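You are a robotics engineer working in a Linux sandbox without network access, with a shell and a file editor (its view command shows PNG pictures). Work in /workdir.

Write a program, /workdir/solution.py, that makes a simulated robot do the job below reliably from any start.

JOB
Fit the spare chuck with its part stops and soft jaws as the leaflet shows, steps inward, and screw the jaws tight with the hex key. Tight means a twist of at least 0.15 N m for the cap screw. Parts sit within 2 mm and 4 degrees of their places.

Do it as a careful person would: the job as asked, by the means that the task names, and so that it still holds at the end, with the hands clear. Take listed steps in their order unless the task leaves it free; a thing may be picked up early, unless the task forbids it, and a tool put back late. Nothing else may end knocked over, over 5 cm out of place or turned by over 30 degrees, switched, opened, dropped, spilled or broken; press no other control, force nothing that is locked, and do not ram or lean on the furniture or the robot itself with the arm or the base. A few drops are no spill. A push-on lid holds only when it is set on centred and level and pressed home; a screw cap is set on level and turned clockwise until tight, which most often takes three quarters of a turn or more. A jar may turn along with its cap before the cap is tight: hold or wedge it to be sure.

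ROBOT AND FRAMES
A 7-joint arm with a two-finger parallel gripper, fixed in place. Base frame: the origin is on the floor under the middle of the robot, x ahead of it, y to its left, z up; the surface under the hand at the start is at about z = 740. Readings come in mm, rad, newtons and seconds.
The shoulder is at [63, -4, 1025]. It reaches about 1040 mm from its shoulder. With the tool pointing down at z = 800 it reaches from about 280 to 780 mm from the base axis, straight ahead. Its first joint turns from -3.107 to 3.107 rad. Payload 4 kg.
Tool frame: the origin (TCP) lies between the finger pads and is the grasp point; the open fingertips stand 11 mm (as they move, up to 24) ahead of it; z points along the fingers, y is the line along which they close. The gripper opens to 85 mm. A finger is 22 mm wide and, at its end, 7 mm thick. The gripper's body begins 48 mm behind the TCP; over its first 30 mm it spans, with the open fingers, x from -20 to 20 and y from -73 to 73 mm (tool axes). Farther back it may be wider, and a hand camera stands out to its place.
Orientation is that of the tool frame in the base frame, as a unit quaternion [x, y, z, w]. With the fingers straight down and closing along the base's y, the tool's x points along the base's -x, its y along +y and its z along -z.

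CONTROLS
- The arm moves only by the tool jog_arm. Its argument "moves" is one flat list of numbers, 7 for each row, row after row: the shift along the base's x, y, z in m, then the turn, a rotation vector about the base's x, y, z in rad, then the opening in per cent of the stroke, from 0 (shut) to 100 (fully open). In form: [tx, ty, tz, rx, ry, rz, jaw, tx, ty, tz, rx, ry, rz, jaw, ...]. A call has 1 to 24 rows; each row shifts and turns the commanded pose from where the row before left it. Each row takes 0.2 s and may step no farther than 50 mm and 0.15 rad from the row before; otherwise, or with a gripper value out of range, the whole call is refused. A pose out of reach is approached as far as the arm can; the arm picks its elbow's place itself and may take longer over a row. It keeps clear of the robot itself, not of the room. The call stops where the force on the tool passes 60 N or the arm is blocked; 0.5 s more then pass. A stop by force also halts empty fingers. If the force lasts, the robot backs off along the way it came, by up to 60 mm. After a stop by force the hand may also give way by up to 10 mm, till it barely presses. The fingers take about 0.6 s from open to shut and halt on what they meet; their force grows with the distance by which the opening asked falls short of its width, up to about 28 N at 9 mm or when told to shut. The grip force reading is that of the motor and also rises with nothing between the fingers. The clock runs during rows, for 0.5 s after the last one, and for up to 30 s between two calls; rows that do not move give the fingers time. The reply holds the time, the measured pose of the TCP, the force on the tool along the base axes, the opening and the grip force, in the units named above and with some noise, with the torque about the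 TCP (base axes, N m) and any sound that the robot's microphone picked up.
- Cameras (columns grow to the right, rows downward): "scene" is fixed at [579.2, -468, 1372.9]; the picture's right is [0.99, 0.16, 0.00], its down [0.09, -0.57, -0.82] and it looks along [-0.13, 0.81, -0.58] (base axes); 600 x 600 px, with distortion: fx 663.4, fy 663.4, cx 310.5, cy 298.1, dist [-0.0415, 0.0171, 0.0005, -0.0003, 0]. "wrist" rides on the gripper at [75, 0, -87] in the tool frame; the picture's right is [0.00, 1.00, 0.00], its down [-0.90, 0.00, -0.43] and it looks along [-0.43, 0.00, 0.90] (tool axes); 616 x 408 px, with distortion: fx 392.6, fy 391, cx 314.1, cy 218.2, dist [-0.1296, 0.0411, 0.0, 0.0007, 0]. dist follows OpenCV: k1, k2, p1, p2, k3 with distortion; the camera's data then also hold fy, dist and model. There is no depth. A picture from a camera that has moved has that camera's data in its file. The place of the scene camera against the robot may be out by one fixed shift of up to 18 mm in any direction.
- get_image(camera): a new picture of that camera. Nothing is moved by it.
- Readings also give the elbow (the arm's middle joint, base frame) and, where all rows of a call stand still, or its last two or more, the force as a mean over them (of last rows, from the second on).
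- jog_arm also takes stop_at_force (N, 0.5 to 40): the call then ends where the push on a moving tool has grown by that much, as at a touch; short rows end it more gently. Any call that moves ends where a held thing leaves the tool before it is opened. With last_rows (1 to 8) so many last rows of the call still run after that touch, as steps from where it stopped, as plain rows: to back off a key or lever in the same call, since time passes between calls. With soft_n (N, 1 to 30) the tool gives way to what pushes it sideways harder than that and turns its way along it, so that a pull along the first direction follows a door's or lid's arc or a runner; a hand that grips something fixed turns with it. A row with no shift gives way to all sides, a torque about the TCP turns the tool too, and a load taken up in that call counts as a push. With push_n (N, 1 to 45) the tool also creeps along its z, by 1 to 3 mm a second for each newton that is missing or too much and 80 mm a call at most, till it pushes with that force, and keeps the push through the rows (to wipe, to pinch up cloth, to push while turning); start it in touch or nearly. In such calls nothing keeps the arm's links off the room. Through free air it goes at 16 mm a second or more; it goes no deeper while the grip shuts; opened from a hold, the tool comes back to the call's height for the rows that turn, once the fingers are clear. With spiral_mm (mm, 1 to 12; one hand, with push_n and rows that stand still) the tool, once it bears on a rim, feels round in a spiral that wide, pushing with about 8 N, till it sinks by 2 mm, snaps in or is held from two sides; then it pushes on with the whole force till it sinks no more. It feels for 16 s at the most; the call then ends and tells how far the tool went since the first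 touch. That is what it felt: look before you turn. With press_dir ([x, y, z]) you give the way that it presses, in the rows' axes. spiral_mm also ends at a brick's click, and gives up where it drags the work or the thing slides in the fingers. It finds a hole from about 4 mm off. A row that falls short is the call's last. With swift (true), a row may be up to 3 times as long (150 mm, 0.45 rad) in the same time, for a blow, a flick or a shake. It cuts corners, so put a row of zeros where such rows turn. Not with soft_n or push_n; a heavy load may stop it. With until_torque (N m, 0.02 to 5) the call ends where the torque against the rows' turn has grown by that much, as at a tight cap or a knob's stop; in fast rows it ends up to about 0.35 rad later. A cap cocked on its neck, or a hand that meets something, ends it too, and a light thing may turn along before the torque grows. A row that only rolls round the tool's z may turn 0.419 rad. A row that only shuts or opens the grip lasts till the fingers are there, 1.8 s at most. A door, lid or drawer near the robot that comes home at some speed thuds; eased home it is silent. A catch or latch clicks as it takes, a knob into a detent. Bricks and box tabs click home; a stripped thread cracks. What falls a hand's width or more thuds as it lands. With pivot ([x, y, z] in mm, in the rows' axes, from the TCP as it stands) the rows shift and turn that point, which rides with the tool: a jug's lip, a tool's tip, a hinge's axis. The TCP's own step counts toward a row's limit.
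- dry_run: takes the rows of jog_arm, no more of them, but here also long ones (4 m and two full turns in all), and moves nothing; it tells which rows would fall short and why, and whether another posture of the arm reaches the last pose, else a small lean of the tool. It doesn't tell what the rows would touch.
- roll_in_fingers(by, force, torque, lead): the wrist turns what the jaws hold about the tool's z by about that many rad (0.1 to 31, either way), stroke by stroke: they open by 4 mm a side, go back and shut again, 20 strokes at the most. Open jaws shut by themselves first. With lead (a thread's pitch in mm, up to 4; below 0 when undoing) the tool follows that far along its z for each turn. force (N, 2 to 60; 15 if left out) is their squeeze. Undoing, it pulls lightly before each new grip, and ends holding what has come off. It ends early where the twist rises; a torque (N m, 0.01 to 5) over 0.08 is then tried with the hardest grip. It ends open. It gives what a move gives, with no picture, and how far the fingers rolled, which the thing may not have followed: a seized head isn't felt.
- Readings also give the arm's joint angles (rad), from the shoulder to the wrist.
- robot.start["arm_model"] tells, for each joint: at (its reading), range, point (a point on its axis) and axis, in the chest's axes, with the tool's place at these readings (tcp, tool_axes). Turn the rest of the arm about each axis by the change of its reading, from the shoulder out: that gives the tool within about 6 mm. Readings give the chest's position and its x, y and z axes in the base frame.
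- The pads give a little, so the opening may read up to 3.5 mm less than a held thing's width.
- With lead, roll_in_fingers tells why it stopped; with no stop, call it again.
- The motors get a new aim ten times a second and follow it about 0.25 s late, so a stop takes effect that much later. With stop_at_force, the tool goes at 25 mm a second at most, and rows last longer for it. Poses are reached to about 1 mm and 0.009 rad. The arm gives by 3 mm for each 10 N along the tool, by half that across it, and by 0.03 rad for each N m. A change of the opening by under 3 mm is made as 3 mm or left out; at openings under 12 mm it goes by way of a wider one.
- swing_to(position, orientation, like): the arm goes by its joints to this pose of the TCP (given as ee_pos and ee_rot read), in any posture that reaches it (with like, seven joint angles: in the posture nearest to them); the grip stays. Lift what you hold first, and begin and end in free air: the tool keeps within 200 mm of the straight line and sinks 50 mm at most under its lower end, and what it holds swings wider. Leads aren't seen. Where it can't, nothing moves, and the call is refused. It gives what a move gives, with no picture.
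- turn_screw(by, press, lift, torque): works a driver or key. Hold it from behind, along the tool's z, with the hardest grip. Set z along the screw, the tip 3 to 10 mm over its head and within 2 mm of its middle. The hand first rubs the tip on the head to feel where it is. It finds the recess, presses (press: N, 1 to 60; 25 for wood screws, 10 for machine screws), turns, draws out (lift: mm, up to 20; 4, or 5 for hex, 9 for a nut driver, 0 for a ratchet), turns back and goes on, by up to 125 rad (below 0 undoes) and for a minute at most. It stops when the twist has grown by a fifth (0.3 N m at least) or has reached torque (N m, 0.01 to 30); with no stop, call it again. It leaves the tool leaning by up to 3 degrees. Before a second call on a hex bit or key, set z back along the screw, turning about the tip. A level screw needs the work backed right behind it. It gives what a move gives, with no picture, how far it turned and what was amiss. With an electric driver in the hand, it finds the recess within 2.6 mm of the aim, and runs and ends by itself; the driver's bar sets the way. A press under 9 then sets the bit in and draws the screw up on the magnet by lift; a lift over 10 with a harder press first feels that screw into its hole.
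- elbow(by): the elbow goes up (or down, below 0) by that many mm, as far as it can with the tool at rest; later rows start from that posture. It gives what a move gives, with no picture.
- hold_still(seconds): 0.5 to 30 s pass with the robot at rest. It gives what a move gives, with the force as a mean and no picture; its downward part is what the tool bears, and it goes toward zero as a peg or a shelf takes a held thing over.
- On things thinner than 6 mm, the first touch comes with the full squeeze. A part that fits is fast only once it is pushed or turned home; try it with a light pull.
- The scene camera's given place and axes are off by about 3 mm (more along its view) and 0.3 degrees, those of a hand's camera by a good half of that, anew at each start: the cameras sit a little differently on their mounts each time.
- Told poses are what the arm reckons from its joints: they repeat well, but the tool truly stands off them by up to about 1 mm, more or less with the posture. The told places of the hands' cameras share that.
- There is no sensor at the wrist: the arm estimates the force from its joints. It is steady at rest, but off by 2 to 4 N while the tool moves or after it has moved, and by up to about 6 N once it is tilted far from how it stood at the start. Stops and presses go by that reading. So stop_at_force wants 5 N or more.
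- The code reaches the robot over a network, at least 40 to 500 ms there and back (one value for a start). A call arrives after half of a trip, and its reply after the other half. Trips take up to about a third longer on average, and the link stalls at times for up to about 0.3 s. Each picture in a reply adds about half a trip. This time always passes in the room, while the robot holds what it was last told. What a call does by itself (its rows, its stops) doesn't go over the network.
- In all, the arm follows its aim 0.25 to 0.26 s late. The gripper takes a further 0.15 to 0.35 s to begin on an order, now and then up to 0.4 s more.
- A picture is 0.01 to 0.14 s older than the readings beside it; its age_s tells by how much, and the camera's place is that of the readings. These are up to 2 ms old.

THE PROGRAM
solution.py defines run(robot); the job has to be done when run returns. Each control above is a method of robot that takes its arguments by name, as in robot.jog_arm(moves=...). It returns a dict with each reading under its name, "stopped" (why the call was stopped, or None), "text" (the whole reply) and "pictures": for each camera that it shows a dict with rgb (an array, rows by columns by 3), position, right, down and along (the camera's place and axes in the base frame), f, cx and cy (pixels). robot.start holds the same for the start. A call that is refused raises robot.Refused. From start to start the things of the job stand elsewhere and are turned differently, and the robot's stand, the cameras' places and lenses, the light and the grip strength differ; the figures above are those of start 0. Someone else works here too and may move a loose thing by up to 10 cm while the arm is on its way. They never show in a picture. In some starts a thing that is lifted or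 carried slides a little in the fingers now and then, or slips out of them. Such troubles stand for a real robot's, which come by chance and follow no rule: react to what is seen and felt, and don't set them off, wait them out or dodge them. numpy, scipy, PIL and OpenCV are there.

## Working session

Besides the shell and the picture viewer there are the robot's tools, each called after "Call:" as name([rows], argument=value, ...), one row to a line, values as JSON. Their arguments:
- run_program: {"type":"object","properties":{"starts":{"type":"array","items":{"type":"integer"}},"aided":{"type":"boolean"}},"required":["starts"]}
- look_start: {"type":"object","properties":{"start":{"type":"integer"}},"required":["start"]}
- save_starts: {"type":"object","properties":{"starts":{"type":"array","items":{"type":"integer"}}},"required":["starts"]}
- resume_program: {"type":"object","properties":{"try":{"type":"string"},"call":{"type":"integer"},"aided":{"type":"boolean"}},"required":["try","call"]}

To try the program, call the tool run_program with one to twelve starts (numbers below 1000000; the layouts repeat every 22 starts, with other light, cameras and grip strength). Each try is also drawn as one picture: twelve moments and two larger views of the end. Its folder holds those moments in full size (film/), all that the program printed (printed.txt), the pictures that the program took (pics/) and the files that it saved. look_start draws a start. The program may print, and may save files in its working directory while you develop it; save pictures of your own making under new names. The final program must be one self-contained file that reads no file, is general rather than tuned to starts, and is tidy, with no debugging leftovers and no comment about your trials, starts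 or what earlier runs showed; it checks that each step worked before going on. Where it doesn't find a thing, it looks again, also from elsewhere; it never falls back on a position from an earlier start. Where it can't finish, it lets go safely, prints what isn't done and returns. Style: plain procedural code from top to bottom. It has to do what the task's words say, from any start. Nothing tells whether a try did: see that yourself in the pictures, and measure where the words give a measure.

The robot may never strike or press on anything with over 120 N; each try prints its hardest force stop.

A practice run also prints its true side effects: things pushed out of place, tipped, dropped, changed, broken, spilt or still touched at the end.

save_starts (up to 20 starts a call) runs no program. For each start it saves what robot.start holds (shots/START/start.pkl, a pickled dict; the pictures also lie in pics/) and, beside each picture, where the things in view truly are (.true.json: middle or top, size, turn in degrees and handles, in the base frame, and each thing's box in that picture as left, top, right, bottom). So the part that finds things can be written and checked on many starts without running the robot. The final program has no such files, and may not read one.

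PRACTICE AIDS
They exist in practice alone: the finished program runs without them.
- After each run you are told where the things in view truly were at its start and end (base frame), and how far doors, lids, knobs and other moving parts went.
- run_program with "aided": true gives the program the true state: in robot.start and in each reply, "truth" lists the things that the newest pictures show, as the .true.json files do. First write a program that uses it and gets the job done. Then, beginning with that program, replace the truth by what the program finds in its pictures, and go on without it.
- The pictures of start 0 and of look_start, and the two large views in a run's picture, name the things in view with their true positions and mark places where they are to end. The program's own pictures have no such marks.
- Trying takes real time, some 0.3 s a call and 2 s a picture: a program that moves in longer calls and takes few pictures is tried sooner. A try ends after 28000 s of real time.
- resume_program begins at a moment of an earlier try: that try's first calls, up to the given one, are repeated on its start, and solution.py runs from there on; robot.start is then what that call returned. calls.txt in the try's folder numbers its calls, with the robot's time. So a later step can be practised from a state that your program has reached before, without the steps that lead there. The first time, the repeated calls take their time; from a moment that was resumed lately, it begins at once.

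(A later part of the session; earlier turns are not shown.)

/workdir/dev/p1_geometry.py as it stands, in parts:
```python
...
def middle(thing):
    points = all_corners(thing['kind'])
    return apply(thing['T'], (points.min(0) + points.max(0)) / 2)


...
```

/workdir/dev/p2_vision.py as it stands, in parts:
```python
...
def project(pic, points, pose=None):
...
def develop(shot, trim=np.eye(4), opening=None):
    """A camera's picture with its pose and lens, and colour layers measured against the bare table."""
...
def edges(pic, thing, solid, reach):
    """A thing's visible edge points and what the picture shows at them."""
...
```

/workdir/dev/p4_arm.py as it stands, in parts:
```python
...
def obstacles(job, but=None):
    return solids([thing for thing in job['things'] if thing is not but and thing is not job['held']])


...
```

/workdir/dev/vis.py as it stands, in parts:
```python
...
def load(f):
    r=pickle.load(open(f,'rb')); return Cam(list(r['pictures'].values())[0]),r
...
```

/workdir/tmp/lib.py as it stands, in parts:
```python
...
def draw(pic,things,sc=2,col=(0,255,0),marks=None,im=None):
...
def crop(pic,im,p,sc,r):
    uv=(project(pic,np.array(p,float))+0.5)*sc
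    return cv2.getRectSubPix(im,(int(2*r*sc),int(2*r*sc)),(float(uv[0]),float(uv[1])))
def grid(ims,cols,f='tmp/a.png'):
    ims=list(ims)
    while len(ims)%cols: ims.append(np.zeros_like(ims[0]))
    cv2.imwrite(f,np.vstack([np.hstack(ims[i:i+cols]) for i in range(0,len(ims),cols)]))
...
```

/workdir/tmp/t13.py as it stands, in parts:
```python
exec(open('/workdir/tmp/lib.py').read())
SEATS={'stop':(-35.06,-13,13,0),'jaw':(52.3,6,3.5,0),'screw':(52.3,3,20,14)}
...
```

```bash
cd /workdir && grep -v -E "^#.*(swing_to|picture|jog_arm)" runs/017_start5/log.txt | cut -c1-220; echo; grep -v -E "^#.*(swing_to|picture|jog_arm)" runs/017_start13/log.txt | cut -c1-220
```

```text
chuck mid [610.23 199.68 770.53] yaw -0.0 tilt 0.0 score 0.00
master jaw mid [662.73 199.65 805.28] yaw -0.0 tilt 0.0 score 0.00
master jaw mid [584.01 245.16 805.28] yaw 120.0 tilt 0.0 score 0.00
master jaw mid [583.95 154.23 805.28] yaw -120.0 tilt 0.0 score 0.00
leaflet mid [983.08 263.61 847.09] yaw 2.0 tilt 29.8 score 0.00
stop block mid [520.16 449.48 751.03] yaw 90.1 tilt 0.0 score 0.98 TRUE [520.0, 450.0, 751.0] yaw -90.0 tilt 0 z [740.0, 762.0]
screw block mid [524.48   7.56 753.03] yaw 109.0 tilt 0.0 score 0.93 TRUE [524.0, 8.0, 753.0] yaw -71.0 tilt 0 z [740.0, 766.0]
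key block mid [703.78  19.49 763.03] yaw 59.5 tilt 0.0 score 0.82 TRUE [704.0, 20.0, 763.0] yaw -120.0 tilt 0 z [740.0, 786.0]
jaw mid [466.32 578.53 755.03] yaw 175.1 tilt 0.0 score 0.98 TRUE [466.0, 579.0, 755.0] yaw 175.0 tilt 0 z [740.0, 770.0]
jaw mid [673.13 373.83 755.03] yaw -140.8 tilt 0.0 score 0.95 TRUE [673.0, 374.0, 755.0] yaw -141.0 tilt 0 z [740.0, 770.0]
jaw mid [663.37 473.58 755.03] yaw -127.7 tilt 0.0 score 0.91 TRUE [663.0, 474.0, 755.0] yaw -128.0 tilt 0 z [740.0, 770.0]
key mid [703.58  20.6  793.53] yaw 60.3 tilt 0.9 score 0.81 TRUE [704.0, 20.0, 793.0] yaw -120.0 tilt 0 z [746.0, 841.0]
stop mid [436.37 312.76 760.53] yaw -1.0 tilt 0.0 score 0.98 TRUE [436.0, 312.0, 760.0] yaw 67.0 tilt 0 z [740.0, 781.0]
stop mid [481.55 351.85 760.53] yaw 0.3 tilt 0.0 score 0.92 TRUE [481.0, 352.0, 760.0] yaw -94.0 tilt 0 z [740.0, 781.0]
screw mid [439.2  -44.46 745.59] yaw 56.8 tilt 85.0 score 0.90 TRUE [439.0, -44.0, 745.0] yaw 166.0 tilt 85 z [735.0, 755.0]
screw mid [ 586.77 -159.39  745.59] yaw -65.6 tilt 85.0 score 0.89 TRUE [586.0, -159.0, 745.0] yaw -175.0 tilt 85 z [735.0, 755.0]
stop mid [416.22 527.96 760.53] yaw 1.1 tilt 0.0 score 0.81 TRUE [416.0, 528.0, 760.0] yaw 23.0 tilt 0 z [740.0, 781.0]
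screw mid [539.4  -34.84 767.53] yaw 1.3 tilt 0.0 score 0.68 TRUE [539.0, -35.0, 767.0] yaw -53.0 tilt 0 z [746.0, 789.0]
wall mid [1095.05  199.37 1240.03] yaw -0.0 tilt 0.0 score 0.00
MOVE stop  r637 cost 0.4 w16 hc0 | take c0.0 lean 0 open 30 span 641 | put c0.4 lean 0 open 30 span 604 -> chuck
MILESTONE 53
  seen [-0.01  0.17 -0.  ] 1.0 stop mid [416.2  528.13 760.53] yaw 0.9 tilt 0.0 score 0.82 TRUE [416.0, 528.0, 760.0] yaw 23.0 tilt 0 z [740.0, 781.0]
  grip [-0.29 -0.    0.68] [-0.   -2.38 -0.  ] tip [-1.27 -0.74 -0.67] [0.1 0.4] [0.46 0.4 ]
    stop mid [628.41 169.35 853.63] yaw 30.0 tilt 0.3 score 0.81 TRUE [628.0, 169.0, 854.0] yaw 8.0 tilt 0 z [833.0, 874.0]
  anchor chuck [-0.37 -0.04 -0.23] 0.88 1
  sunk [0.31 0.55 0.13]
  placed [-1.16 -0.68 -1.37] [0.99 0.91] stop mid [626.99 168.93 807.15] yaw 119.9 tilt 1.4 score 0.81 TRUE [627.0, 169.0, 808.0] yaw 8.0 tilt 0 z [788.0, 829.0]
MOVE stop  r549 cost 0.4 w16 hc0 | take c0.0 lean 0 open 30 span 554 | put c0.4 lean 0 open 30 span 624 -> chuck
MILESTONE 78
  seen [-0.4   0.64 -0.  ] 1.0 stop mid [481.15 352.49 760.53] yaw -0.5 tilt 0.0 score 0.80 TRUE [481.0, 352.0, 760.0] yaw -94.0 tilt 0 z [740.0, 781.0]
  grip [-0.35 -0.08  0.5 ] [ 0.   -2.22 -0.  ] tip [-1.22  0.8  -0.47] [0.3  0.39] [0.68 0.38]
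    stop mid [627.64 230.01 853.63] yaw -29.9 tilt 0.1 score 0.92 TRUE [627.0, 230.0, 854.0] yaw 117.0 tilt 0 z [833.0, 874.0]
  anchor chuck [-0.21  0.17 -0.25] 0.88 1
  sunk [ 0.36 -0.15  0.25]
  placed [-0.94  0.16 -0.77] [0.72 0.9 ] stop mid [627.19 230.13 807.76] yaw -120.0 tilt 1.0 score 0.92 TRUE [627.0, 230.0, 808.0] yaw 117.0 tilt 0 z [788.0, 829.0]
MOVE stop  r489 cost 0.4 w16 hc0 | take c0.0 lean 0 open 30 span 494 | put c0.4 lean 0 open 30 span 565 -> chuck
MILESTONE 103
  seen [-0.12 -0.24 -0.  ] 1.0 stop mid [436.25 312.52 760.53] yaw -1.6 tilt 0.0 score 0.92 TRUE [436.0, 312.0, 760.0] yaw 67.0 tilt 0 z [740.0, 781.0]
  grip [-0.45  0.28 -0.51] [-0.    1.14  0.  ] tip [-0.27 -0.13  0.51] [0.4 0.4] [0.68 0.4 ]
    stop mid [575.2  200.02 853.53] yaw -89.7 tilt 0.2 score 0.98 TRUE [575.0, 200.0, 853.0] yaw -66.0 tilt 0 z [833.0, 874.0]
  anchor chuck [-0.19  0.18 -0.12] 0.94 1
  sunk [ 0.12 -0.23  0.62]
  placed [-0.7   0.56 -0.84] [0.75 0.9 ] stop mid [574.82 199.94 807.68] yaw -0.3 tilt 1.3 score 0.98 TRUE [575.0, 200.0, 808.0] yaw -66.0 tilt 0 z [788.0, 829.0]
MOVE jaw   r718 cost 0.5 w26 hc0 | take c0.1 lean 15 open 40 span 635 | put c0.4 lean 15 open 40 span 589 -> chuck
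MILESTONE 127
  seen [ 0.02  0.27 -0.  ] 1.0 jaw mid [673.15 374.1  755.03] yaw -141.1 tilt 0.0 score 0.96 TRUE [673.0, 374.0, 755.0] yaw -141.0 tilt 0 z [740.0, 770.0]
  grip [-0.04  0.03  0.53] [ 0.    3.01 -0.  ] tip [ 0.46 -0.85 -0.43] [0.78 0.69] [0.88 0.7 ]
    jaw mid [583.84 245.13 867.82] yaw 120.0 tilt 0.1 score 0.95 TRUE [584.0, 245.0, 867.0] yaw 120.0 tilt 0 z [852.0, 882.0]
  anchor chuck [ 0.16  0.34 -0.3 ] 0.95 1
  sunk [-0.48  0.45  0.8 ]
  placed [-0.02  0.81 -0.45] [0.96 1.  ] jaw mid [584.   245.93 821.58] yaw 120.1 tilt 0.6 score 0.95 TRUE [584.0, 246.0, 822.0] yaw 120.0 tilt 0 z [807.0, 837.0]
MOVE jaw   r767 cost 0.5 w26 hc0 | take c0.1 lean 15 open 40 span 686 | put c0.4 lean 15 open 40 span 501 -> chuck
MILESTONE 154
  seen [ 0.07  0.17 -0.  ] 1.0 jaw mid [663.44 473.75 755.03] yaw -127.7 tilt 0.0 score 0.94 TRUE [663.0, 474.0, 755.0] yaw -128.0 tilt 0 z [740.0, 770.0]
  grip [0.29 0.02 0.67] [-0.    1.02  0.  ] tip [ 0.39  0.64 -0.55] [0.29 0.69] [0.58 0.68]
    jaw mid [583.96 154.46 867.73] yaw -119.8 tilt 0.2 score 0.91 TRUE [584.0, 155.0, 868.0] yaw -120.0 tilt 0 z [853.0, 883.0]
  anchor chuck [0.09 0.11 0.08] 0.88 0.96
  sunk [-0.39 -0.8   0.12]
  placed [-0.23 -0.43 -0.71] [0.97 1.  ] jaw mid [583.8  154.01 821.31] yaw -120.1 tilt 0.2 score 0.91 TRUE [584.0, 154.0, 822.0] yaw -120.0 tilt 0 z [807.0, 837.0]
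MOVE jaw   r707 cost 1.0 w26 hc0 | take c0.9 lean 0 open 40 span 708 | put c0.1 lean 0 open 40 span 649 -> chuck
MILESTONE 179
  seen [-0.42  0.47  0.  ] 1.0 jaw mid [465.9  579.   755.03] yaw 174.6 tilt 0.0 score 0.90 TRUE [466.0, 579.0, 755.0] yaw 175.0 tilt 0 z [740.0, 770.0]
  grip [-0.62 -0.05  0.45] [-0.   -1.56  0.  ] tip [-1.08  0.05 -0.38] [0.39 0.52] [0.77 0.54]
    jaw mid [662.04 199.7  867.22] yaw 0.0 tilt 0.2 score 0.98 TRUE [662.0, 200.0, 867.0] yaw 0.0 tilt 0 z [852.0, 882.0]
  anchor chuck [-0.58  0.47 -0.01] 0.76 0.6
  sunk [ 1.11 -0.5   0.41]
  placed [-1.07 -0.29 -1.68] [0.99 1.  ] jaw mid [661.87 199.43 820.34] yaw -0.2 tilt 1.6 score 0.98 TRUE [663.0, 200.0, 822.0] yaw 0.0 tilt 0 z [807.0, 837.0]
MOVE screw r481 cost 0.0 w13 hc0 | take c0.0 lean 0 open 27 span 488 | put c0.0 lean 0 open 27 span 568 -> chuck
MILESTONE 205
  seen [ 3.04  0.18 -0.  ] 0.66 screw mid [542.44 -34.66 767.53] yaw 1.2 tilt 0.0 score 0.45 TRUE [539.0, -35.0, 767.0] yaw -53.0 tilt 0 z [746.0, 789.0]
  grip [0.92 0.12 0.49] [-0.   -0.05  0.  ] tip [-0.55 -0.7  -0.49] [0.5  0.64] [0.6  0.65]
    screw mid [584.03 154.03 884.83] yaw -120.0 tilt 0.3 score 0.68 TRUE [585.0, 157.0, 885.0] yaw -174.0 tilt 0 z [863.0, 906.0]
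  anchor chuck [-0.1  -0.17 -0.  ] 0.7 0.36
  sunk [-0.13 -0.27 -1.7 ]
  placed [-0.12 -0.1   0.28] [0.65 0.65] screw mid [583.92 154.34 825.81] yaw -120.0 tilt 0.1 score 0.68 TRUE [584.0, 155.0, 826.0] yaw -176.0 tilt 0 z [804.0, 847.0]
MOVE screw r373 cost 3.2 w13 hc0.7 | take c1.0 lean 40 open 27 span 522 | put c1.5 lean 45 open 27 span 634 -> chuck
MILESTONE 231
  seen [-0.02  0.25  0.  ] 1.0 screw mid [439.11 -44.16 745.59] yaw 57.0 tilt 85.0 score 0.88 TRUE [439.0, -44.0, 745.0] yaw 166.0 tilt 85 z [735.0, 755.0]
  grip [-0.94  0.13  1.31] [ 0.   -0.64 -0.  ] tip [ 1.11 -1.67 -0.17] [0.8  0.79] [0.91 0.79]
    screw mid [662.37 199.41 884.08] yaw 120.0 tilt 0.1 score 0.90 TRUE [663.0, 199.0, 884.0] yaw 105.0 tilt 1 z [862.0, 906.0]
  anchor chuck [ 0.39 -0.51  0.41] 0.59 0.17
  sunk [-0.87  0.82 -1.49]
  placed [-0.18 -0.25 -0.17] [0.83 0.37] screw mid [662.37 199.34 825.36] yaw -0.0 tilt 0.2 score 0.90 TRUE [662.0, 200.0, 826.0] yaw 103.0 tilt 0 z [804.0, 847.0]
MOVE screw r536 cost 3.7 w13 hc0.7 | take c0.0 lean 5 open 27 span 550 | put c3.0 lean 90 open 27 span 421 -> chuck
MILESTONE 262
  seen [-0.39 -0.48 -0.  ] 1.0 screw mid [ 586.51 -159.81  745.59] yaw -65.2 tilt 85.0 score 0.62 TRUE [586.0, -159.0, 745.0] yaw -175.0 tilt 85 z [735.0, 755.0]
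  grip [-1.7   0.04  0.09] [-0.    1.94 -0.  ] tip [ 1.6  -0.46 -1.57] [0.53 0.73] [0.73 0.72]
    screw mid [583.14 245.59 884.03] yaw -15.0 tilt 0.0 score 0.89 TRUE [584.0, 245.0, 883.0] yaw -177.0 tilt 1 z [862.0, 905.0]
  anchor chuck [0. 0. 0.] 0.0 0.01
  sunk [-0.47 -0.42 -2.7 ]
  placed [-0.11  0.03 -0.77] [0.62 0.38] screw mid [584.04 244.95 824.76] yaw 120.0 tilt 0.2 score 0.89 TRUE [584.0, 245.0, 826.0] yaw 178.0 tilt 0 z [804.0, 847.0]
MILESTONE 295
PRINT t 545.4 cpu 24.598551466

chuck mid [660.17 149.55 770.57] yaw 0.0 tilt 0.0 score 0.00
master jaw mid [712.67 149.55 805.32] yaw 0.0 tilt 0.0 score 0.00
master jaw mid [633.92 195.02 805.32] yaw 120.0 tilt 0.0 score 0.00
master jaw mid [633.92 104.08 805.32] yaw -120.0 tilt 0.0 score 0.00
leaflet mid [976.79 137.85 847.13] yaw 4.0 tilt 29.8 score 0.00
stop block mid [570.09 399.24 751.07] yaw 90.1 tilt 0.0 score 0.99 TRUE [570.0, 400.0, 751.0] yaw -90.0 tilt 0 z [740.0, 762.0]
screw block mid [ 570.02 -100.58  753.07] yaw 90.1 tilt 0.0 score 0.98 TRUE [570.0, -100.0, 753.0] yaw -90.0 tilt 0 z [740.0, 766.0]
key block mid [ 745.59 -106.89  763.07] yaw 25.2 tilt 0.0 score 0.85 TRUE [746.0, -106.0, 763.0] yaw -65.0 tilt 0 z [740.0, 786.0]
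jaw mid [602.75 546.7  755.07] yaw 108.1 tilt 0.0 score 0.95 TRUE [603.0, 547.0, 755.0] yaw 108.0 tilt 0 z [740.0, 770.0]
jaw mid [788.79 337.25 755.07] yaw 123.9 tilt 0.0 score 0.92 TRUE [789.0, 338.0, 755.0] yaw 124.0 tilt 0 z [740.0, 770.0]
jaw mid [727.04 524.69 755.07] yaw 75.7 tilt 0.0 score 0.88 TRUE [727.0, 525.0, 755.0] yaw 75.0 tilt 0 z [740.0, 770.0]
key mid [ 745.8  -108.1   793.57] yaw 114.4 tilt 0.6 score 0.82 TRUE [746.0, -106.0, 793.0] yaw -65.0 tilt 0 z [746.0, 841.0]
stop mid [488.75 228.56 760.57] yaw 1.0 tilt 0.0 score 0.99 TRUE [489.0, 229.0, 760.0] yaw 105.0 tilt 0 z [740.0, 781.0]
stop mid [601.14 270.12 760.57] yaw -0.6 tilt 0.0 score 0.97 TRUE [601.0, 270.0, 760.0] yaw 177.0 tilt 0 z [740.0, 781.0]
screw mid [ 663.36 -191.83  745.63] yaw 176.1 tilt 85.0 score 0.94 TRUE [663.0, -191.0, 745.0] yaw -75.0 tilt 85 z [735.0, 755.0]
screw mid [513.02 116.33 745.63] yaw 90.9 tilt 85.0 score 0.93 TRUE [513.0, 117.0, 745.0] yaw -160.0 tilt 85 z [735.0, 755.0]
screw mid [494.68 181.05 745.63] yaw -71.2 tilt 85.0 score 0.88 TRUE [494.0, 182.0, 745.0] yaw 180.0 tilt 85 z [735.0, 755.0]
stop mid [680.06 235.75 772.57] yaw 0.0 tilt 0.0 score 0.76 TRUE [680.0, 236.0, 772.0] yaw 157.0 tilt 0 z [752.0, 793.0]
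wall mid [1170.17  149.55 1240.07] yaw 0.0 tilt 0.0 score 0.00
MOVE stop  r605 cost 0.4 w16 hc0 | take c0.0 lean 0 open 30 span 609 | put c0.4 lean 0 open 30 span 640 -> chuck
MILESTONE 53
  seen [ 0.52 -0.03 -0.  ] 1.0 stop mid [601.66 270.09 760.57] yaw -0.6 tilt 0.0 score 0.94 TRUE [601.0, 270.0, 760.0] yaw 177.0 tilt 0 z [740.0, 781.0]
  grip [-0.35  0.11  0.84] [-0.   -2.49 -0.  ] tip [-1.34 -0.89 -0.8 ] [0.18 0.4 ] [0.54 0.39]
    stop mid [677.34 119.22 853.77] yaw 29.8 tilt 0.3 score 0.97 TRUE [677.0, 119.0, 854.0] yaw -119.0 tilt 1 z [833.0, 874.0]
  anchor chuck [ 0.12  0.23 -0.18] 0.88 1
  sunk [0.21 0.23 0.28]
  placed [-0.9  -0.23 -1.27] [0.95 0.91] stop mid [677.2  119.21 807.29] yaw 120.0 tilt 1.3 score 0.97 TRUE [677.0, 119.0, 808.0] yaw -119.0 tilt 0 z [788.0, 829.0]
MOVE stop  r486 cost 0.4 w16 hc0 | take c0.0 lean 0 open 30 span 491 | put c0.4 lean 0 open 30 span 654 -> chuck
MILESTONE 79
  seen [ 0.57 -0.24 -0.  ] 1.0 stop mid [489.32 228.32 760.57] yaw 1.1 tilt 0.0 score 0.72 TRUE [489.0, 229.0, 760.0] yaw 105.0 tilt 0 z [740.0, 781.0]
  grip [-0.3  -0.02  0.53] [-0.  -2.4 -0. ] tip [-1.3   0.77 -0.52] [0.25 0.39] [0.67 0.39]
    stop mid [677.84 179.81 853.27] yaw -30.1 tilt 0.1 score 0.99 TRUE [677.0, 180.0, 853.0] yaw 119.0 tilt 0 z [833.0, 874.0]
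  anchor chuck [-0.11  0.31 -0.21] 0.89 1
  sunk [ 0.51 -0.29  0.51]
  placed [-0.67  0.63 -1.2 ] [0.86 0.9 ] stop mid [677.41 180.26 807.37] yaw -120.1 tilt 1.3 score 0.99 TRUE [677.0, 180.0, 808.0] yaw 119.0 tilt 0 z [788.0, 829.0]
MOVE stop  r663 cost 1.3 w16 hc0.7 | take c0.6 lean 0 open 30 span 673 | put c0.0 lean 0 open 30 span 591 -> chuck
MILESTONE 104
  seen [-0.01 -0.1   0.  ] 0.56 stop mid [680.05 235.65 772.57] yaw 0.1 tilt 0.0 score 0.96 TRUE [680.0, 236.0, 772.0] yaw 157.0 tilt 0 z [752.0, 793.0]
  grip [-0.62  0.38  0.57] [-0.   -1.78  0.  ] tip [-1.73 -0.37 -0.78] [0.49 0.53] [0.88 0.52]
    stop mid [625.42 149.33 853.17] yaw -0.2 tilt 0.1 score 0.76 TRUE [624.0, 149.0, 853.0] yaw -98.0 tilt 1 z [832.0, 874.0]
  anchor chuck [ 0.04  0.08 -0.28] 0.8 1
  sunk [0.58 0.58 0.38]
  placed [-1.18  0.27 -1.15] [0.99 0.95] stop mid [624.42 149.78 807.41] yaw -0.0 tilt 1.4 score 0.76 TRUE [625.0, 150.0, 808.0] yaw -98.0 tilt 0 z [788.0, 829.0]
MOVE jaw   r770 cost 1.8 w26 hc0 | take c1.2 lean 30 open 40 span 712 | put c0.6 lean 30 open 40 span 661 -> chuck
MILESTONE 129
  seen [ 0.03  0.27 -0.  ] 1.0 jaw mid [602.78 546.98 755.07] yaw 107.9 tilt 0.0 score 0.99 TRUE [603.0, 547.0, 755.0] yaw 108.0 tilt 0 z [740.0, 770.0]
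  grip [ 0.01 -0.06  0.4 ] [-0.   -0.82  0.  ] tip [-0.03 -0.07 -0.29] [0.7  0.59] [0.73 0.6 ]
    jaw mid [634.17 194.63 866.28] yaw 119.8 tilt 0.2 score 0.95 TRUE [634.0, 195.0, 866.0] yaw 120.0 tilt 0 z [851.0, 881.0]
  anchor chuck [-0.06  0.1  -0.01] 0.82 0.22
  sunk [0.11 0.13 0.61]
  placed [-0.34  0.33 -0.48] [1. 1.] jaw mid [633.66 195.19 821.59] yaw 120.0 tilt 0.1 score 0.95 TRUE [634.0, 196.0, 822.0] yaw 120.0 tilt 0 z [807.0, 837.0]
MOVE jaw   r849 cost 2.6 w26 hc0.5 | take c0.9 lean 45 open 40 span 681 | put c1.2 lean 45 open 40 span 449 -> chuck
MILESTONE 153
  seen [ 0.21  0.24 -0.  ] 1.0 jaw mid [727.25 524.93 755.07] yaw 75.3 tilt 0.0 score 0.77 TRUE [727.0, 525.0, 755.0] yaw 75.0 tilt 0 z [740.0, 770.0]
  grip [-0.31  0.4   0.25] [-0.  -0.7  0. ] tip [-0.31 -0.4  -0.4 ] [0.42 0.62] [0.51 0.61]
    jaw mid [712.99 149.61 866.77] yaw 0.1 tilt 0.1 score 0.88 TRUE [713.0, 150.0, 867.0] yaw 0.0 tilt 0 z [852.0, 882.0]
  anchor chuck [0. 0. 0.] 0.0 0.0
  sunk [0.12 0.35 0.1 ]
  placed [ 0.25 -0.22 -1.22] [0.79 1.  ] jaw mid [712.96 149.36 820.84] yaw -0.3 tilt 0.9 score 0.88 TRUE [713.0, 150.0, 822.0] yaw 0.0 tilt 0 z [807.0, 837.0]
MOVE jaw   r803 cost 3.7 w56 hc2.0 | take c1.3 lean 15 open 70 span 722 | put c0.4 lean 15 open 70 span 659 -> chuck
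MILESTONE 177
  seen [-0.17  0.24 -0.  ] 1.0 jaw mid [788.62 337.49 755.07] yaw 123.3 tilt 0.0 score 0.99 TRUE [789.0, 338.0, 755.0] yaw 124.0 tilt 0 z [740.0, 770.0]
  grip [-0.78  0.    0.92] [-0.   -1.48 -0.  ] tip [ 0.84 -0.49 -1.1 ] [0.64 0.59] [0.7 0.6]
    jaw mid [634.55 104.06 866.67] yaw -120.2 tilt 0.1 score 0.92 TRUE [634.0, 104.0, 867.0] yaw -120.0 tilt 0 z [852.0, 882.0]
  anchor chuck [ 0.13 -0.06  0.2 ] 0.76 0.66
  sunk [ 0.39 -0.38  3.1 ]
  spiral [-0.91 -0.68  3.3 ]
  grip [-0.9  -0.04  3.35] [-0.   -1.02  0.  ] tip [ 0.25 -0.2  -3.47] [0.01 0.59] [0.64 0.6 ]
    jaw mid [634.23 104.67 867.16] yaw -119.8 tilt 0.2 score 0.92 TRUE [634.0, 105.0, 864.0] yaw -120.0 tilt 1 z [849.0, 879.0]
  anchor chuck [-0.07 -0.01  0.22] 0.79 0.65
  sunk [ 0.39 -0.32  2.98]
  spiral [-0.71 -0.12  3.18]
  grip [-1.39 -0.07  3.57] [-0.   -0.81  0.  ] tip [ 0.54 -0.38 -3.82] [0.01 0.59] [0.67 0.6 ]
    jaw mid [633.73 103.76 866.68] yaw -119.9 tilt 0.2 score 0.92 TRUE [633.0, 104.0, 863.0] yaw -120.0 tilt 0 z [848.0, 879.0]
  anchor chuck [ 0.05 -0.17  0.14] 0.75 0.66
  sunk [ 0.37 -0.17  4.36]
  spiral [-0.83 -0.87  4.66]
PRINT the jaw does not go in: looking again
PRINT a jaw is missing: looking again
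PRINT a jaw is missing: looking again
PRINT a jaw is missing: looking again
PRINT Traceback (most recent call last):
  File "solution.py", line 1356, in run
    for kind in SEATS: persist(job, fit_parts, kind)
                       ~~~~~~~^^^^^^^^^^^^^^^^^^^^^^
  File "solution.py", line 1283, in persist
    return step(job, *arguments)
  File "solution.py", line 1295, in fit_parts
    raise RuntimeError(f'a {kind} is missing')
RuntimeError: a jaw is missing
```

```bash
cd /workdir && awk '/MOVE jaw/{f=1} f' runs/017_start0/log.txt | sed -E 's/ q\[[^]]*\]//; s/T\[[^]]*\]//' | cut -c1-230 | head -110
```

```text
MOVE jaw   r407 cost 0.1 w26 hc0 | take c0.0 lean 0 open 40 span 413 | put c0.1 lean 0 open 40 span 653 -> chuck
MILESTONE 129
#130 t249.0 jog_arm {'moves': '1 rows'} -> [606.4, 280.8, 904.5] w39.6 F[0.7, -0.5, -1.2]  
#131 t257.1 swing_to {'position': [306.24, 326.84, 842.89]} -> [305.7, 326.6, 843.4] w39.6 F[1.1, 0.2, 1.0]  
#133 picture 26
  seen [-0.03 -0.15  0.  ] 1.0 jaw mid [305.37 324.87 755.04] yaw 65.4 tilt 0.0 score 1.00 TRUE [305.0, 325.0, 755.0] yaw 65.0 tilt 0 z [740.0, 770.0]
#134 t260.1 jog_arm {'moves': '3 rows'} -> [306.7, 327.0, 817.0] w39.6 F[0.2, 0.1, 2.3]  
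#135 t262.5 jog_arm {'moves': '8 rows', 'stop_at_force': 7.0} -> [305.8, 326.9, 785.1] w39.6 F[1.5, -0.8, 1.0]  
#136 t263.6 jog_arm {'moves': '2 rows'} -> [306.0, 326.7, 785.3] w39.6 F[0.5, 0.3, 0.8]  
#137 t264.8 jog_arm {'moves': '2 rows'} -> [306.5, 326.8, 785.2] w39.6 F[0.9, 0.5, 0.9]  
#138 t266.8 jog_arm {'moves': '6 rows', 'stop_at_force': 7.0} -> [305.9, 327.1, 772.2] w39.6 F[1.1, -0.5, 0.4]  
#139 t268.1 jog_arm {'moves': '1 rows'} -> [305.9, 327.0, 772.3] w25.9 F[1.2, -0.6, 0.4]  
#140 t270.2 jog_arm {'moves': '7 rows'} -> [306.0, 326.8, 817.2] w25.9 F[0.0, -0.5, -0.1]  
#141 t271.6 swing_to {'position': [305.44, 326.78, 857.0]} -> [305.4, 326.9, 857.1] w25.9 F[0.7, -0.3, -2.7]  
#142 t275.2 swing_to {'position': [610.03, 329.92, 924.89]} -> [609.8, 329.6, 924.1] w25.9 F[-0.9, -1.2, -0.8]  
#143 t276.5 swing_to {'position': [611.06, 328.21, 884.89]} -> [610.8, 328.4, 884.6] w25.9 F[-0.4, -0.1, 0.2]  
#145 picture 27
  grip [0.2  0.03 0.34] [ 0.   -1.02 -0.  ] tip [-0.04 -0.09 -0.3 ] [0.3  0.51] [0.63 0.52]
    jaw mid [609.27 326.93 867.94] yaw 45.2 tilt 0.2 score 0.99 TRUE [610.0, 328.0, 868.0] yaw 45.0 tilt 0 z [852.0, 883.0]
  anchor chuck [-0.16 -0.3   0.08] 0.77 0.59
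#146 t279.5 jog_arm {'moves': '3 rows'} -> [610.8, 327.8, 856.6] w25.9 F[-0.3, 0.1, 0.1]  
#147 t281.2 jog_arm {'moves': '5 rows', 'stop_at_force': 7.0} -> [612.2, 328.5, 846.7] w25.9 F[-0.8, -0.9, -0.1]  
#148 t282.4 jog_arm {'moves': '2 rows'} -> [611.0, 328.2, 846.9] w25.9 F[-0.2, -0.5, -0.4]  
#149 t284.1 jog_arm {'moves': '5 rows', 'stop_at_force': 8.0} -> [611.3, 328.5, 839.6] w25.9 F[2.8, 1.2, 3.8]  
  sunk [0.21 0.43 0.32]
#150 t285.7 jog_arm {'moves': '1 rows'} -> [611.3, 328.5, 839.5] w40.3 F[1.1, -0.7, 1.1]  
#151 t287.6 jog_arm {'moves': '6 rows'} -> [610.3, 328.0, 857.5] w40.3 F[-0.8, -1.6, -1.4]  
#152 t289.2 jog_arm {'moves': '4 rows'} -> [611.2, 328.0, 909.4] w40.3 F[1.5, 0.8, -0.7]  
#154 picture 28
  placed [-0.91 -0.75 -1.67] [1. 1.] jaw mid [609.15 326.37 820.36] yaw 45.2 tilt 2.0 score 0.99 TRUE [610.0, 327.0, 822.0] yaw 45.0 tilt 0 z [807.0, 837.0]
MOVE jaw   r620 cost 0.1 w26 hc0 | take c0.0 lean 0 open 40 span 624 | put c0.1 lean 0 open 40 span 565 -> chuck
MILESTONE 154
#155 t297.2 swing_to {'position': [420.17, 506.49, 842.89]} -> [419.7, 507.1, 843.3] w40.3 F[1.6, -1.2, 0.5]  
#157 picture 29
  seen [ 0.1  -0.07 -0.  ] 1.0 jaw mid [418.28 506.62 755.04] yaw -5.1 tilt 0.0 score 0.92 TRUE [418.0, 507.0, 755.0] yaw -5.0 tilt 0 z [740.0, 770.0]
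#158 t300.2 jog_arm {'moves': '3 rows'} -> [420.8, 505.9, 816.9] w40.3 F[-0.4, -0.2, 1.7]  
#159 t302.6 jog_arm {'moves': '8 rows', 'stop_at_force': 7.0} -> [419.7, 506.8, 785.3] w40.3 F[-0.4, -0.9, 0.9]  
#160 t303.7 jog_arm {'moves': '2 rows'} -> [420.2, 506.2, 785.2] w40.3 F[-0.5, -0.4, 0.3]  
#161 t304.8 jog_arm {'moves': '2 rows'} -> [420.2, 506.6, 785.0] w40.3 F[-1.3, -0.5, -0.2]  
#162 t306.8 jog_arm {'moves': '6 rows', 'stop_at_force': 7.0} -> [420.6, 506.9, 772.4] w40.3 F[0.8, 0.0, 1.0]  
#163 t308.3 jog_arm {'moves': '1 rows'} -> [420.6, 506.9, 772.5] w0.0 F[0.9, 0.0, 1.0]  
PRINT the jaw was not caught: looking again
#164 t309.7 jog_arm {'moves': '1 rows'} -> [420.6, 506.9, 772.5] w7.9 F[0.9, 0.0, 0.9]  
#165 t312.0 jog_arm {'moves': '8 rows'} -> [420.0, 506.4, 833.2] w7.9 F[1.2, -0.7, 1.1]  
#166 t313.8 jog_arm {'moves': '1 rows'} -> [420.0, 506.3, 832.9] w84.7 F[1.1, -0.7, 1.0]  
#167 t320.7 swing_to {'position': [403.0, 482.03, 959.21]} -> [402.9, 482.2, 958.9] w84.7 F[1.5, -1.0, -0.1]  
#169 picture 30
#170 t328.0 swing_to {'position': [390.6, 526.58, 958.33]} -> [390.6, 526.7, 958.9] w84.7 F[0.2, -0.1, -2.1]  
#172 picture 31
#173 t339.9 swing_to {'position': [449.16, 484.92, 958.33]} -> [449.0, 485.1, 958.7] w84.7 F[1.6, 0.2, -0.6]  
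#175 picture 32
  gone jaw mid [418.2  505.61 755.04] yaw -4.6 tilt 0.0 score 0.00
  found jaw mid [456.33 417.73 755.04] yaw -2.1 tilt 0.0 score 0.92 TRUE [456.0, 418.0, 755.0] yaw -2.0 tilt 0 z [740.0, 770.0]
MOVE jaw   r576 cost 0.1 w26 hc0 | take c0.0 lean 0 open 40 span 580 | put c0.1 lean 0 open 40 span 565 -> chuck
MILESTONE 175
#176 t347.1 jog_arm {'moves': '1 rows'} -> [448.9, 485.2, 958.7] w40.3 F[1.6, 0.2, -0.5]  
#177 t350.4 swing_to {'position': [458.33, 417.65, 842.89]} -> [458.1, 417.5, 842.9] w40.3 F[-0.6, 1.7, -0.5]  
#179 picture 33
  seen [-0.08 -0.27  0.  ] 1.0 jaw mid [456.25 417.45 755.04] yaw -2.3 tilt 0.0 score 1.00 TRUE [456.0, 418.0, 755.0] yaw -2.0 tilt 0 z [740.0, 770.0]
#180 t353.4 jog_arm {'moves': '3 rows'} -> [458.6, 417.8, 817.7] w40.3 F[0.7, 0.3, 1.3]  
#181 t355.7 jog_arm {'moves': '8 rows', 'stop_at_force': 7.0} -> [458.2, 416.3, 784.7] w40.3 F[0.6, -0.3, 1.5]  
#182 t356.8 jog_arm {'moves': '2 rows'} -> [458.4, 417.7, 785.2] w40.3 F[0.9, 0.3, 0.0]  
#183 t358.0 jog_arm {'moves': '2 rows'} -> [458.4, 417.5, 785.2] w40.3 F[0.4, -0.8, -0.8]  
#184 t359.9 jog_arm {'moves': '6 rows', 'stop_at_force': 7.0} -> [458.4, 417.5, 772.0] w40.3 F[0.5, 0.2, 0.4]  
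#185 t361.3 jog_arm {'moves': '1 rows'} -> [458.2, 417.6, 772.4] w25.9 F[0.1, 0.3, -0.4]  
#186 t363.4 jog_arm {'moves': '7 rows'} -> [458.2, 417.4, 817.4] w25.9 F[-0.7, -0.5, -2.7]  
#187 t364.7 swing_to {'position': [458.14, 418.92, 858.16]} -> [458.4, 419.3, 858.9] w25.9 F[1.7, -0.5, -2.7]  
#188 t370.4 swing_to {'position': [519.11, 305.53, 924.89]} -> [494.3, 364.1, 892.5] w0.0 F[0.3, -0.2, -1.1]  {'stopped': 'the held thing left the tool; the commanded pose is now the measured one'}
PRINT the jaw slipped: looking again
#189 t371.7 jog_arm {'moves': '1 rows'} -> [493.9, 364.6, 892.6] w7.9 F[0.4, -0.3, -0.9]  
#190 t373.8 jog_arm {'moves': '7 rows'} -> [493.6, 364.3, 952.8] w7.9 F[0.3, 0.5, -1.5]  
#191 t375.6 jog_arm {'moves': '1 rows'} -> [493.6, 364.3, 952.5] w85.2 F[0.3, 0.5, -1.4]  
#192 t378.8 swing_to {'position': [471.31, 344.58, 959.21]} -> [471.3, 344.7, 959.2] w85.2 F[1.1, 1.3, -0.1]  
#194 picture 34
#195 t386.1 swing_to {'position': [470.55, 390.82, 958.33]} -> [470.3, 390.4, 958.1] w85.2 F[1.0, 0.0, -1.7]  
#197 picture 35
#198 t398.2 swing_to {'position': [516.7, 335.73, 958.33]} -> [516.5, 335.8, 958.3] w85.2 F[1.7, -0.2, 0.1]  
#200 picture 36
  found jaw mid [621.93 420.64 755.04] yaw 132.5 tilt 0.0 score 1.00 TRUE [622.0, 421.0, 755.0] yaw 132.0 tilt 0 z [740.0, 770.0]
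PRINT no way to grip the jaw: looking again
#201 t407.4 jog_arm {'moves': '8 rows'} -> [511.4, 342.9, 1018.1] w85.2 F[-0.2, -0.8, 1.1]  
#202 t413.1 swing_to {'position': [496.66, 312.59, 959.21]} -> [496.8, 312.4, 959.2] w85.2 F[-0.7, 0.7, -0.4]  
#204 picture 37
#205 t420.4 swing_to {'position': [499.42, 358.76, 958.33]} -> [498.8, 358.6, 957.8] w85.2 F[3.0, -1.2, -0.5]  
#207 picture 38
#208 t432.4 swing_to {'position': [541.25, 300.32, 958.33]} -> [541.0, 299.8, 958.0] w85.2 F[-0.8, 0.4, 0.5]  
#210 picture 39
PRINT no way to grip the jaw: looking again
#211 t441.6 jog_arm {'moves': '8 rows'} -> [536.6, 307.6, 1018.0] w85.2 F[0.1, -0.8, -0.4]  
#212 t447.3 swing_to {'position': [519.21, 278.14, 959.21]} -> [519.2, 278.2, 959.3] w85.2 F[1.4, -0.7, 0.9]  
#214 picture 40
#215 t454.6 swing_to {'position': [525.5, 323.96, 958.33]} -> [525.2, 323.7, 958.1] w85.2 F[0.7, -0.8, -0.5]  
#217 picture 41
#218 t466.7 swing_to {'position': [562.73, 262.49, 958.33]} -> [562.5, 262.2, 958.3] w85.2 F[0.6, 0.7, 0.5]  
#220 picture 42
PRINT Traceback (most recent call last):
  File "solution.py", line 1356, in run
    for kind in SEATS: persist(job, fit_parts, kind)
                       ~~~~~~~^^^^^^^^^^^^^^^^^^^^^^
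  File "solution.py", line 1283, in persist
    return step(job, *arguments)
  File "solution.py", line 1296, in fit_parts
    move = plan_next(job, loose, seats, holds(kind))
  File "solution.py", line 1111, in plan_next
    raise RuntimeError(f"no way to grip the {parts[i]['kind']}")
RuntimeError: no way to grip the jaw
```

```bash
cd /workdir && head -19 runs/017_start0/log.txt | cut -c1-10 >/dev/null; grep -E "^(jaw|stop|screw|key)" runs/017_start0/log.txt | cut -c1-150; cat >> tmp/lib.py <<'E'
def notes(d,kinds=None):
    "yields (what, pics, job, more)"
    shots=[]
    with open(d+'/record.pkl','rb') as f:
        while True:
            try: n,k,r=pickle.load(f)
            except EOFError: break
            if n=='get_image': shots.append((r['pictures']['wrist'],r.get('truth'),w))
            elif not isinstance(r,str): w=r['gripper_width']
    with open(d+'/notes.pkl','rb') as f:
        while True:
            try: what,first,count,job,more=pickle.load(f)
            except EOFError: break
            if kinds and what not in kinds: continue
            pics=[]
            for shot,truth,w in shots[first:first+count]:
                p=develop(shot,job['trim'],w); p['rgb']=shot['rgb']; p['truth']=truth; pics.append(p)
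            yield what,pics,job,more
def log(*a): pass
def note(*a,**k): pass
def tell(t): return ''
def label(im,s): cv2.putText(im,s,(4,18),0,0.55,(0,255,255),1,cv2.LINE_AA); return im
def bright(p): p['rgb']=(255*(p['rgb']/255)**0.6).astype(np.uint8); return p
E
cat > tmp/t17.py <<'E'
exec(open('/workdir/tmp/lib.py').read())
ims=[]
for d in sys.argv[1:]:
    for what,pics,job,more in notes(d,['grip']):
        p=bright(pics[0]); h=job['held']
        m=edges(p,h,obstacles(job),3)
        im=draw(p,[],2.5)
        for uv,q in zip(project(p,m['points']),m['uv']):
            cv2.circle(im,tuple(np.round(((uv+0.5)*2.5-0.5)*16).astype(int)),14,(0,255,0),-1,cv2.LINE_AA,4)
        ims.append(label(crop(p,im,middle(h),2.5,95),d[-7:]+h['kind']))
grid(ims[:12],4)
E
python tmp/t17.py runs/017_start5 runs/017_start13
```

```text
screw block mid [685.64  49.13 753.04] yaw 134.9 tilt 0.0 score 0.99 TRUE [686.0, 50.0, 753.0] yaw -45.0 tilt 0 z [740.0, 766.0]
stop block mid [332.03 402.99 751.04] yaw 135.0 tilt 0.0 score 0.98 TRUE [332.0, 403.0, 751.0] yaw -45.0 tilt 0 z [740.0, 762.0]
key block mid [781.47 269.29 763.04] yaw 56.8 tilt 0.0 score 0.74 TRUE [782.0, 270.0, 763.0] yaw -33.0 tilt 0 z [740.0, 786.0]
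jaw mid [305.41 325.02 755.04] yaw 65.4 tilt 0.0 score 0.99 TRUE [305.0, 325.0, 755.0] yaw 65.0 tilt 0 z [740.0, 770.0]
jaw mid [418.17 506.68 755.04] yaw -5.6 tilt 0.0 score 0.96 TRUE [418.0, 507.0, 755.0] yaw -5.0 tilt 0 z [740.0, 770.0]
jaw mid [621.84 420.85 755.04] yaw 132.3 tilt 0.0 score 0.92 TRUE [622.0, 421.0, 755.0] yaw 132.0 tilt 0 z [740.0, 770.0]
key mid [780.8  270.2  793.54] yaw 146.9 tilt 1.0 score 0.89 TRUE [782.0, 270.0, 793.0] yaw -33.0 tilt 0 z [746.0, 841.0]
screw mid [572.1   43.42 745.6 ] yaw -142.1 tilt 85.0 score 0.99 TRUE [572.0, 44.0, 745.0] yaw -33.0 tilt 85 z [735.0, 755.0]
stop mid [487.71 407.23 760.54] yaw -0.4 tilt 0.0 score 0.98 TRUE [488.0, 407.0, 760.0] yaw 87.0 tilt 0 z [740.0, 781.0]
screw mid [719.67 163.3  745.6 ] yaw -164.8 tilt 85.0 score 0.94 TRUE [720.0, 164.0, 745.0] yaw 86.0 tilt 85 z [735.0, 755.0]
stop mid [428.28 301.05 760.54] yaw -0.4 tilt 0.0 score 0.90 TRUE [428.0, 301.0, 760.0] yaw -2.0 tilt 0 z [740.0, 781.0]
stop mid [460.95 180.76 760.54] yaw 1.5 tilt 0.0 score 0.90 TRUE [461.0, 181.0, 760.0] yaw 134.0 tilt 0 z [740.0, 781.0]
screw mid [488.6  212.61 745.6 ] yaw 86.1 tilt 85.0 score 0.89 TRUE [489.0, 213.0, 745.0] yaw -165.0 tilt 85 z [735.0, 755.0]
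```

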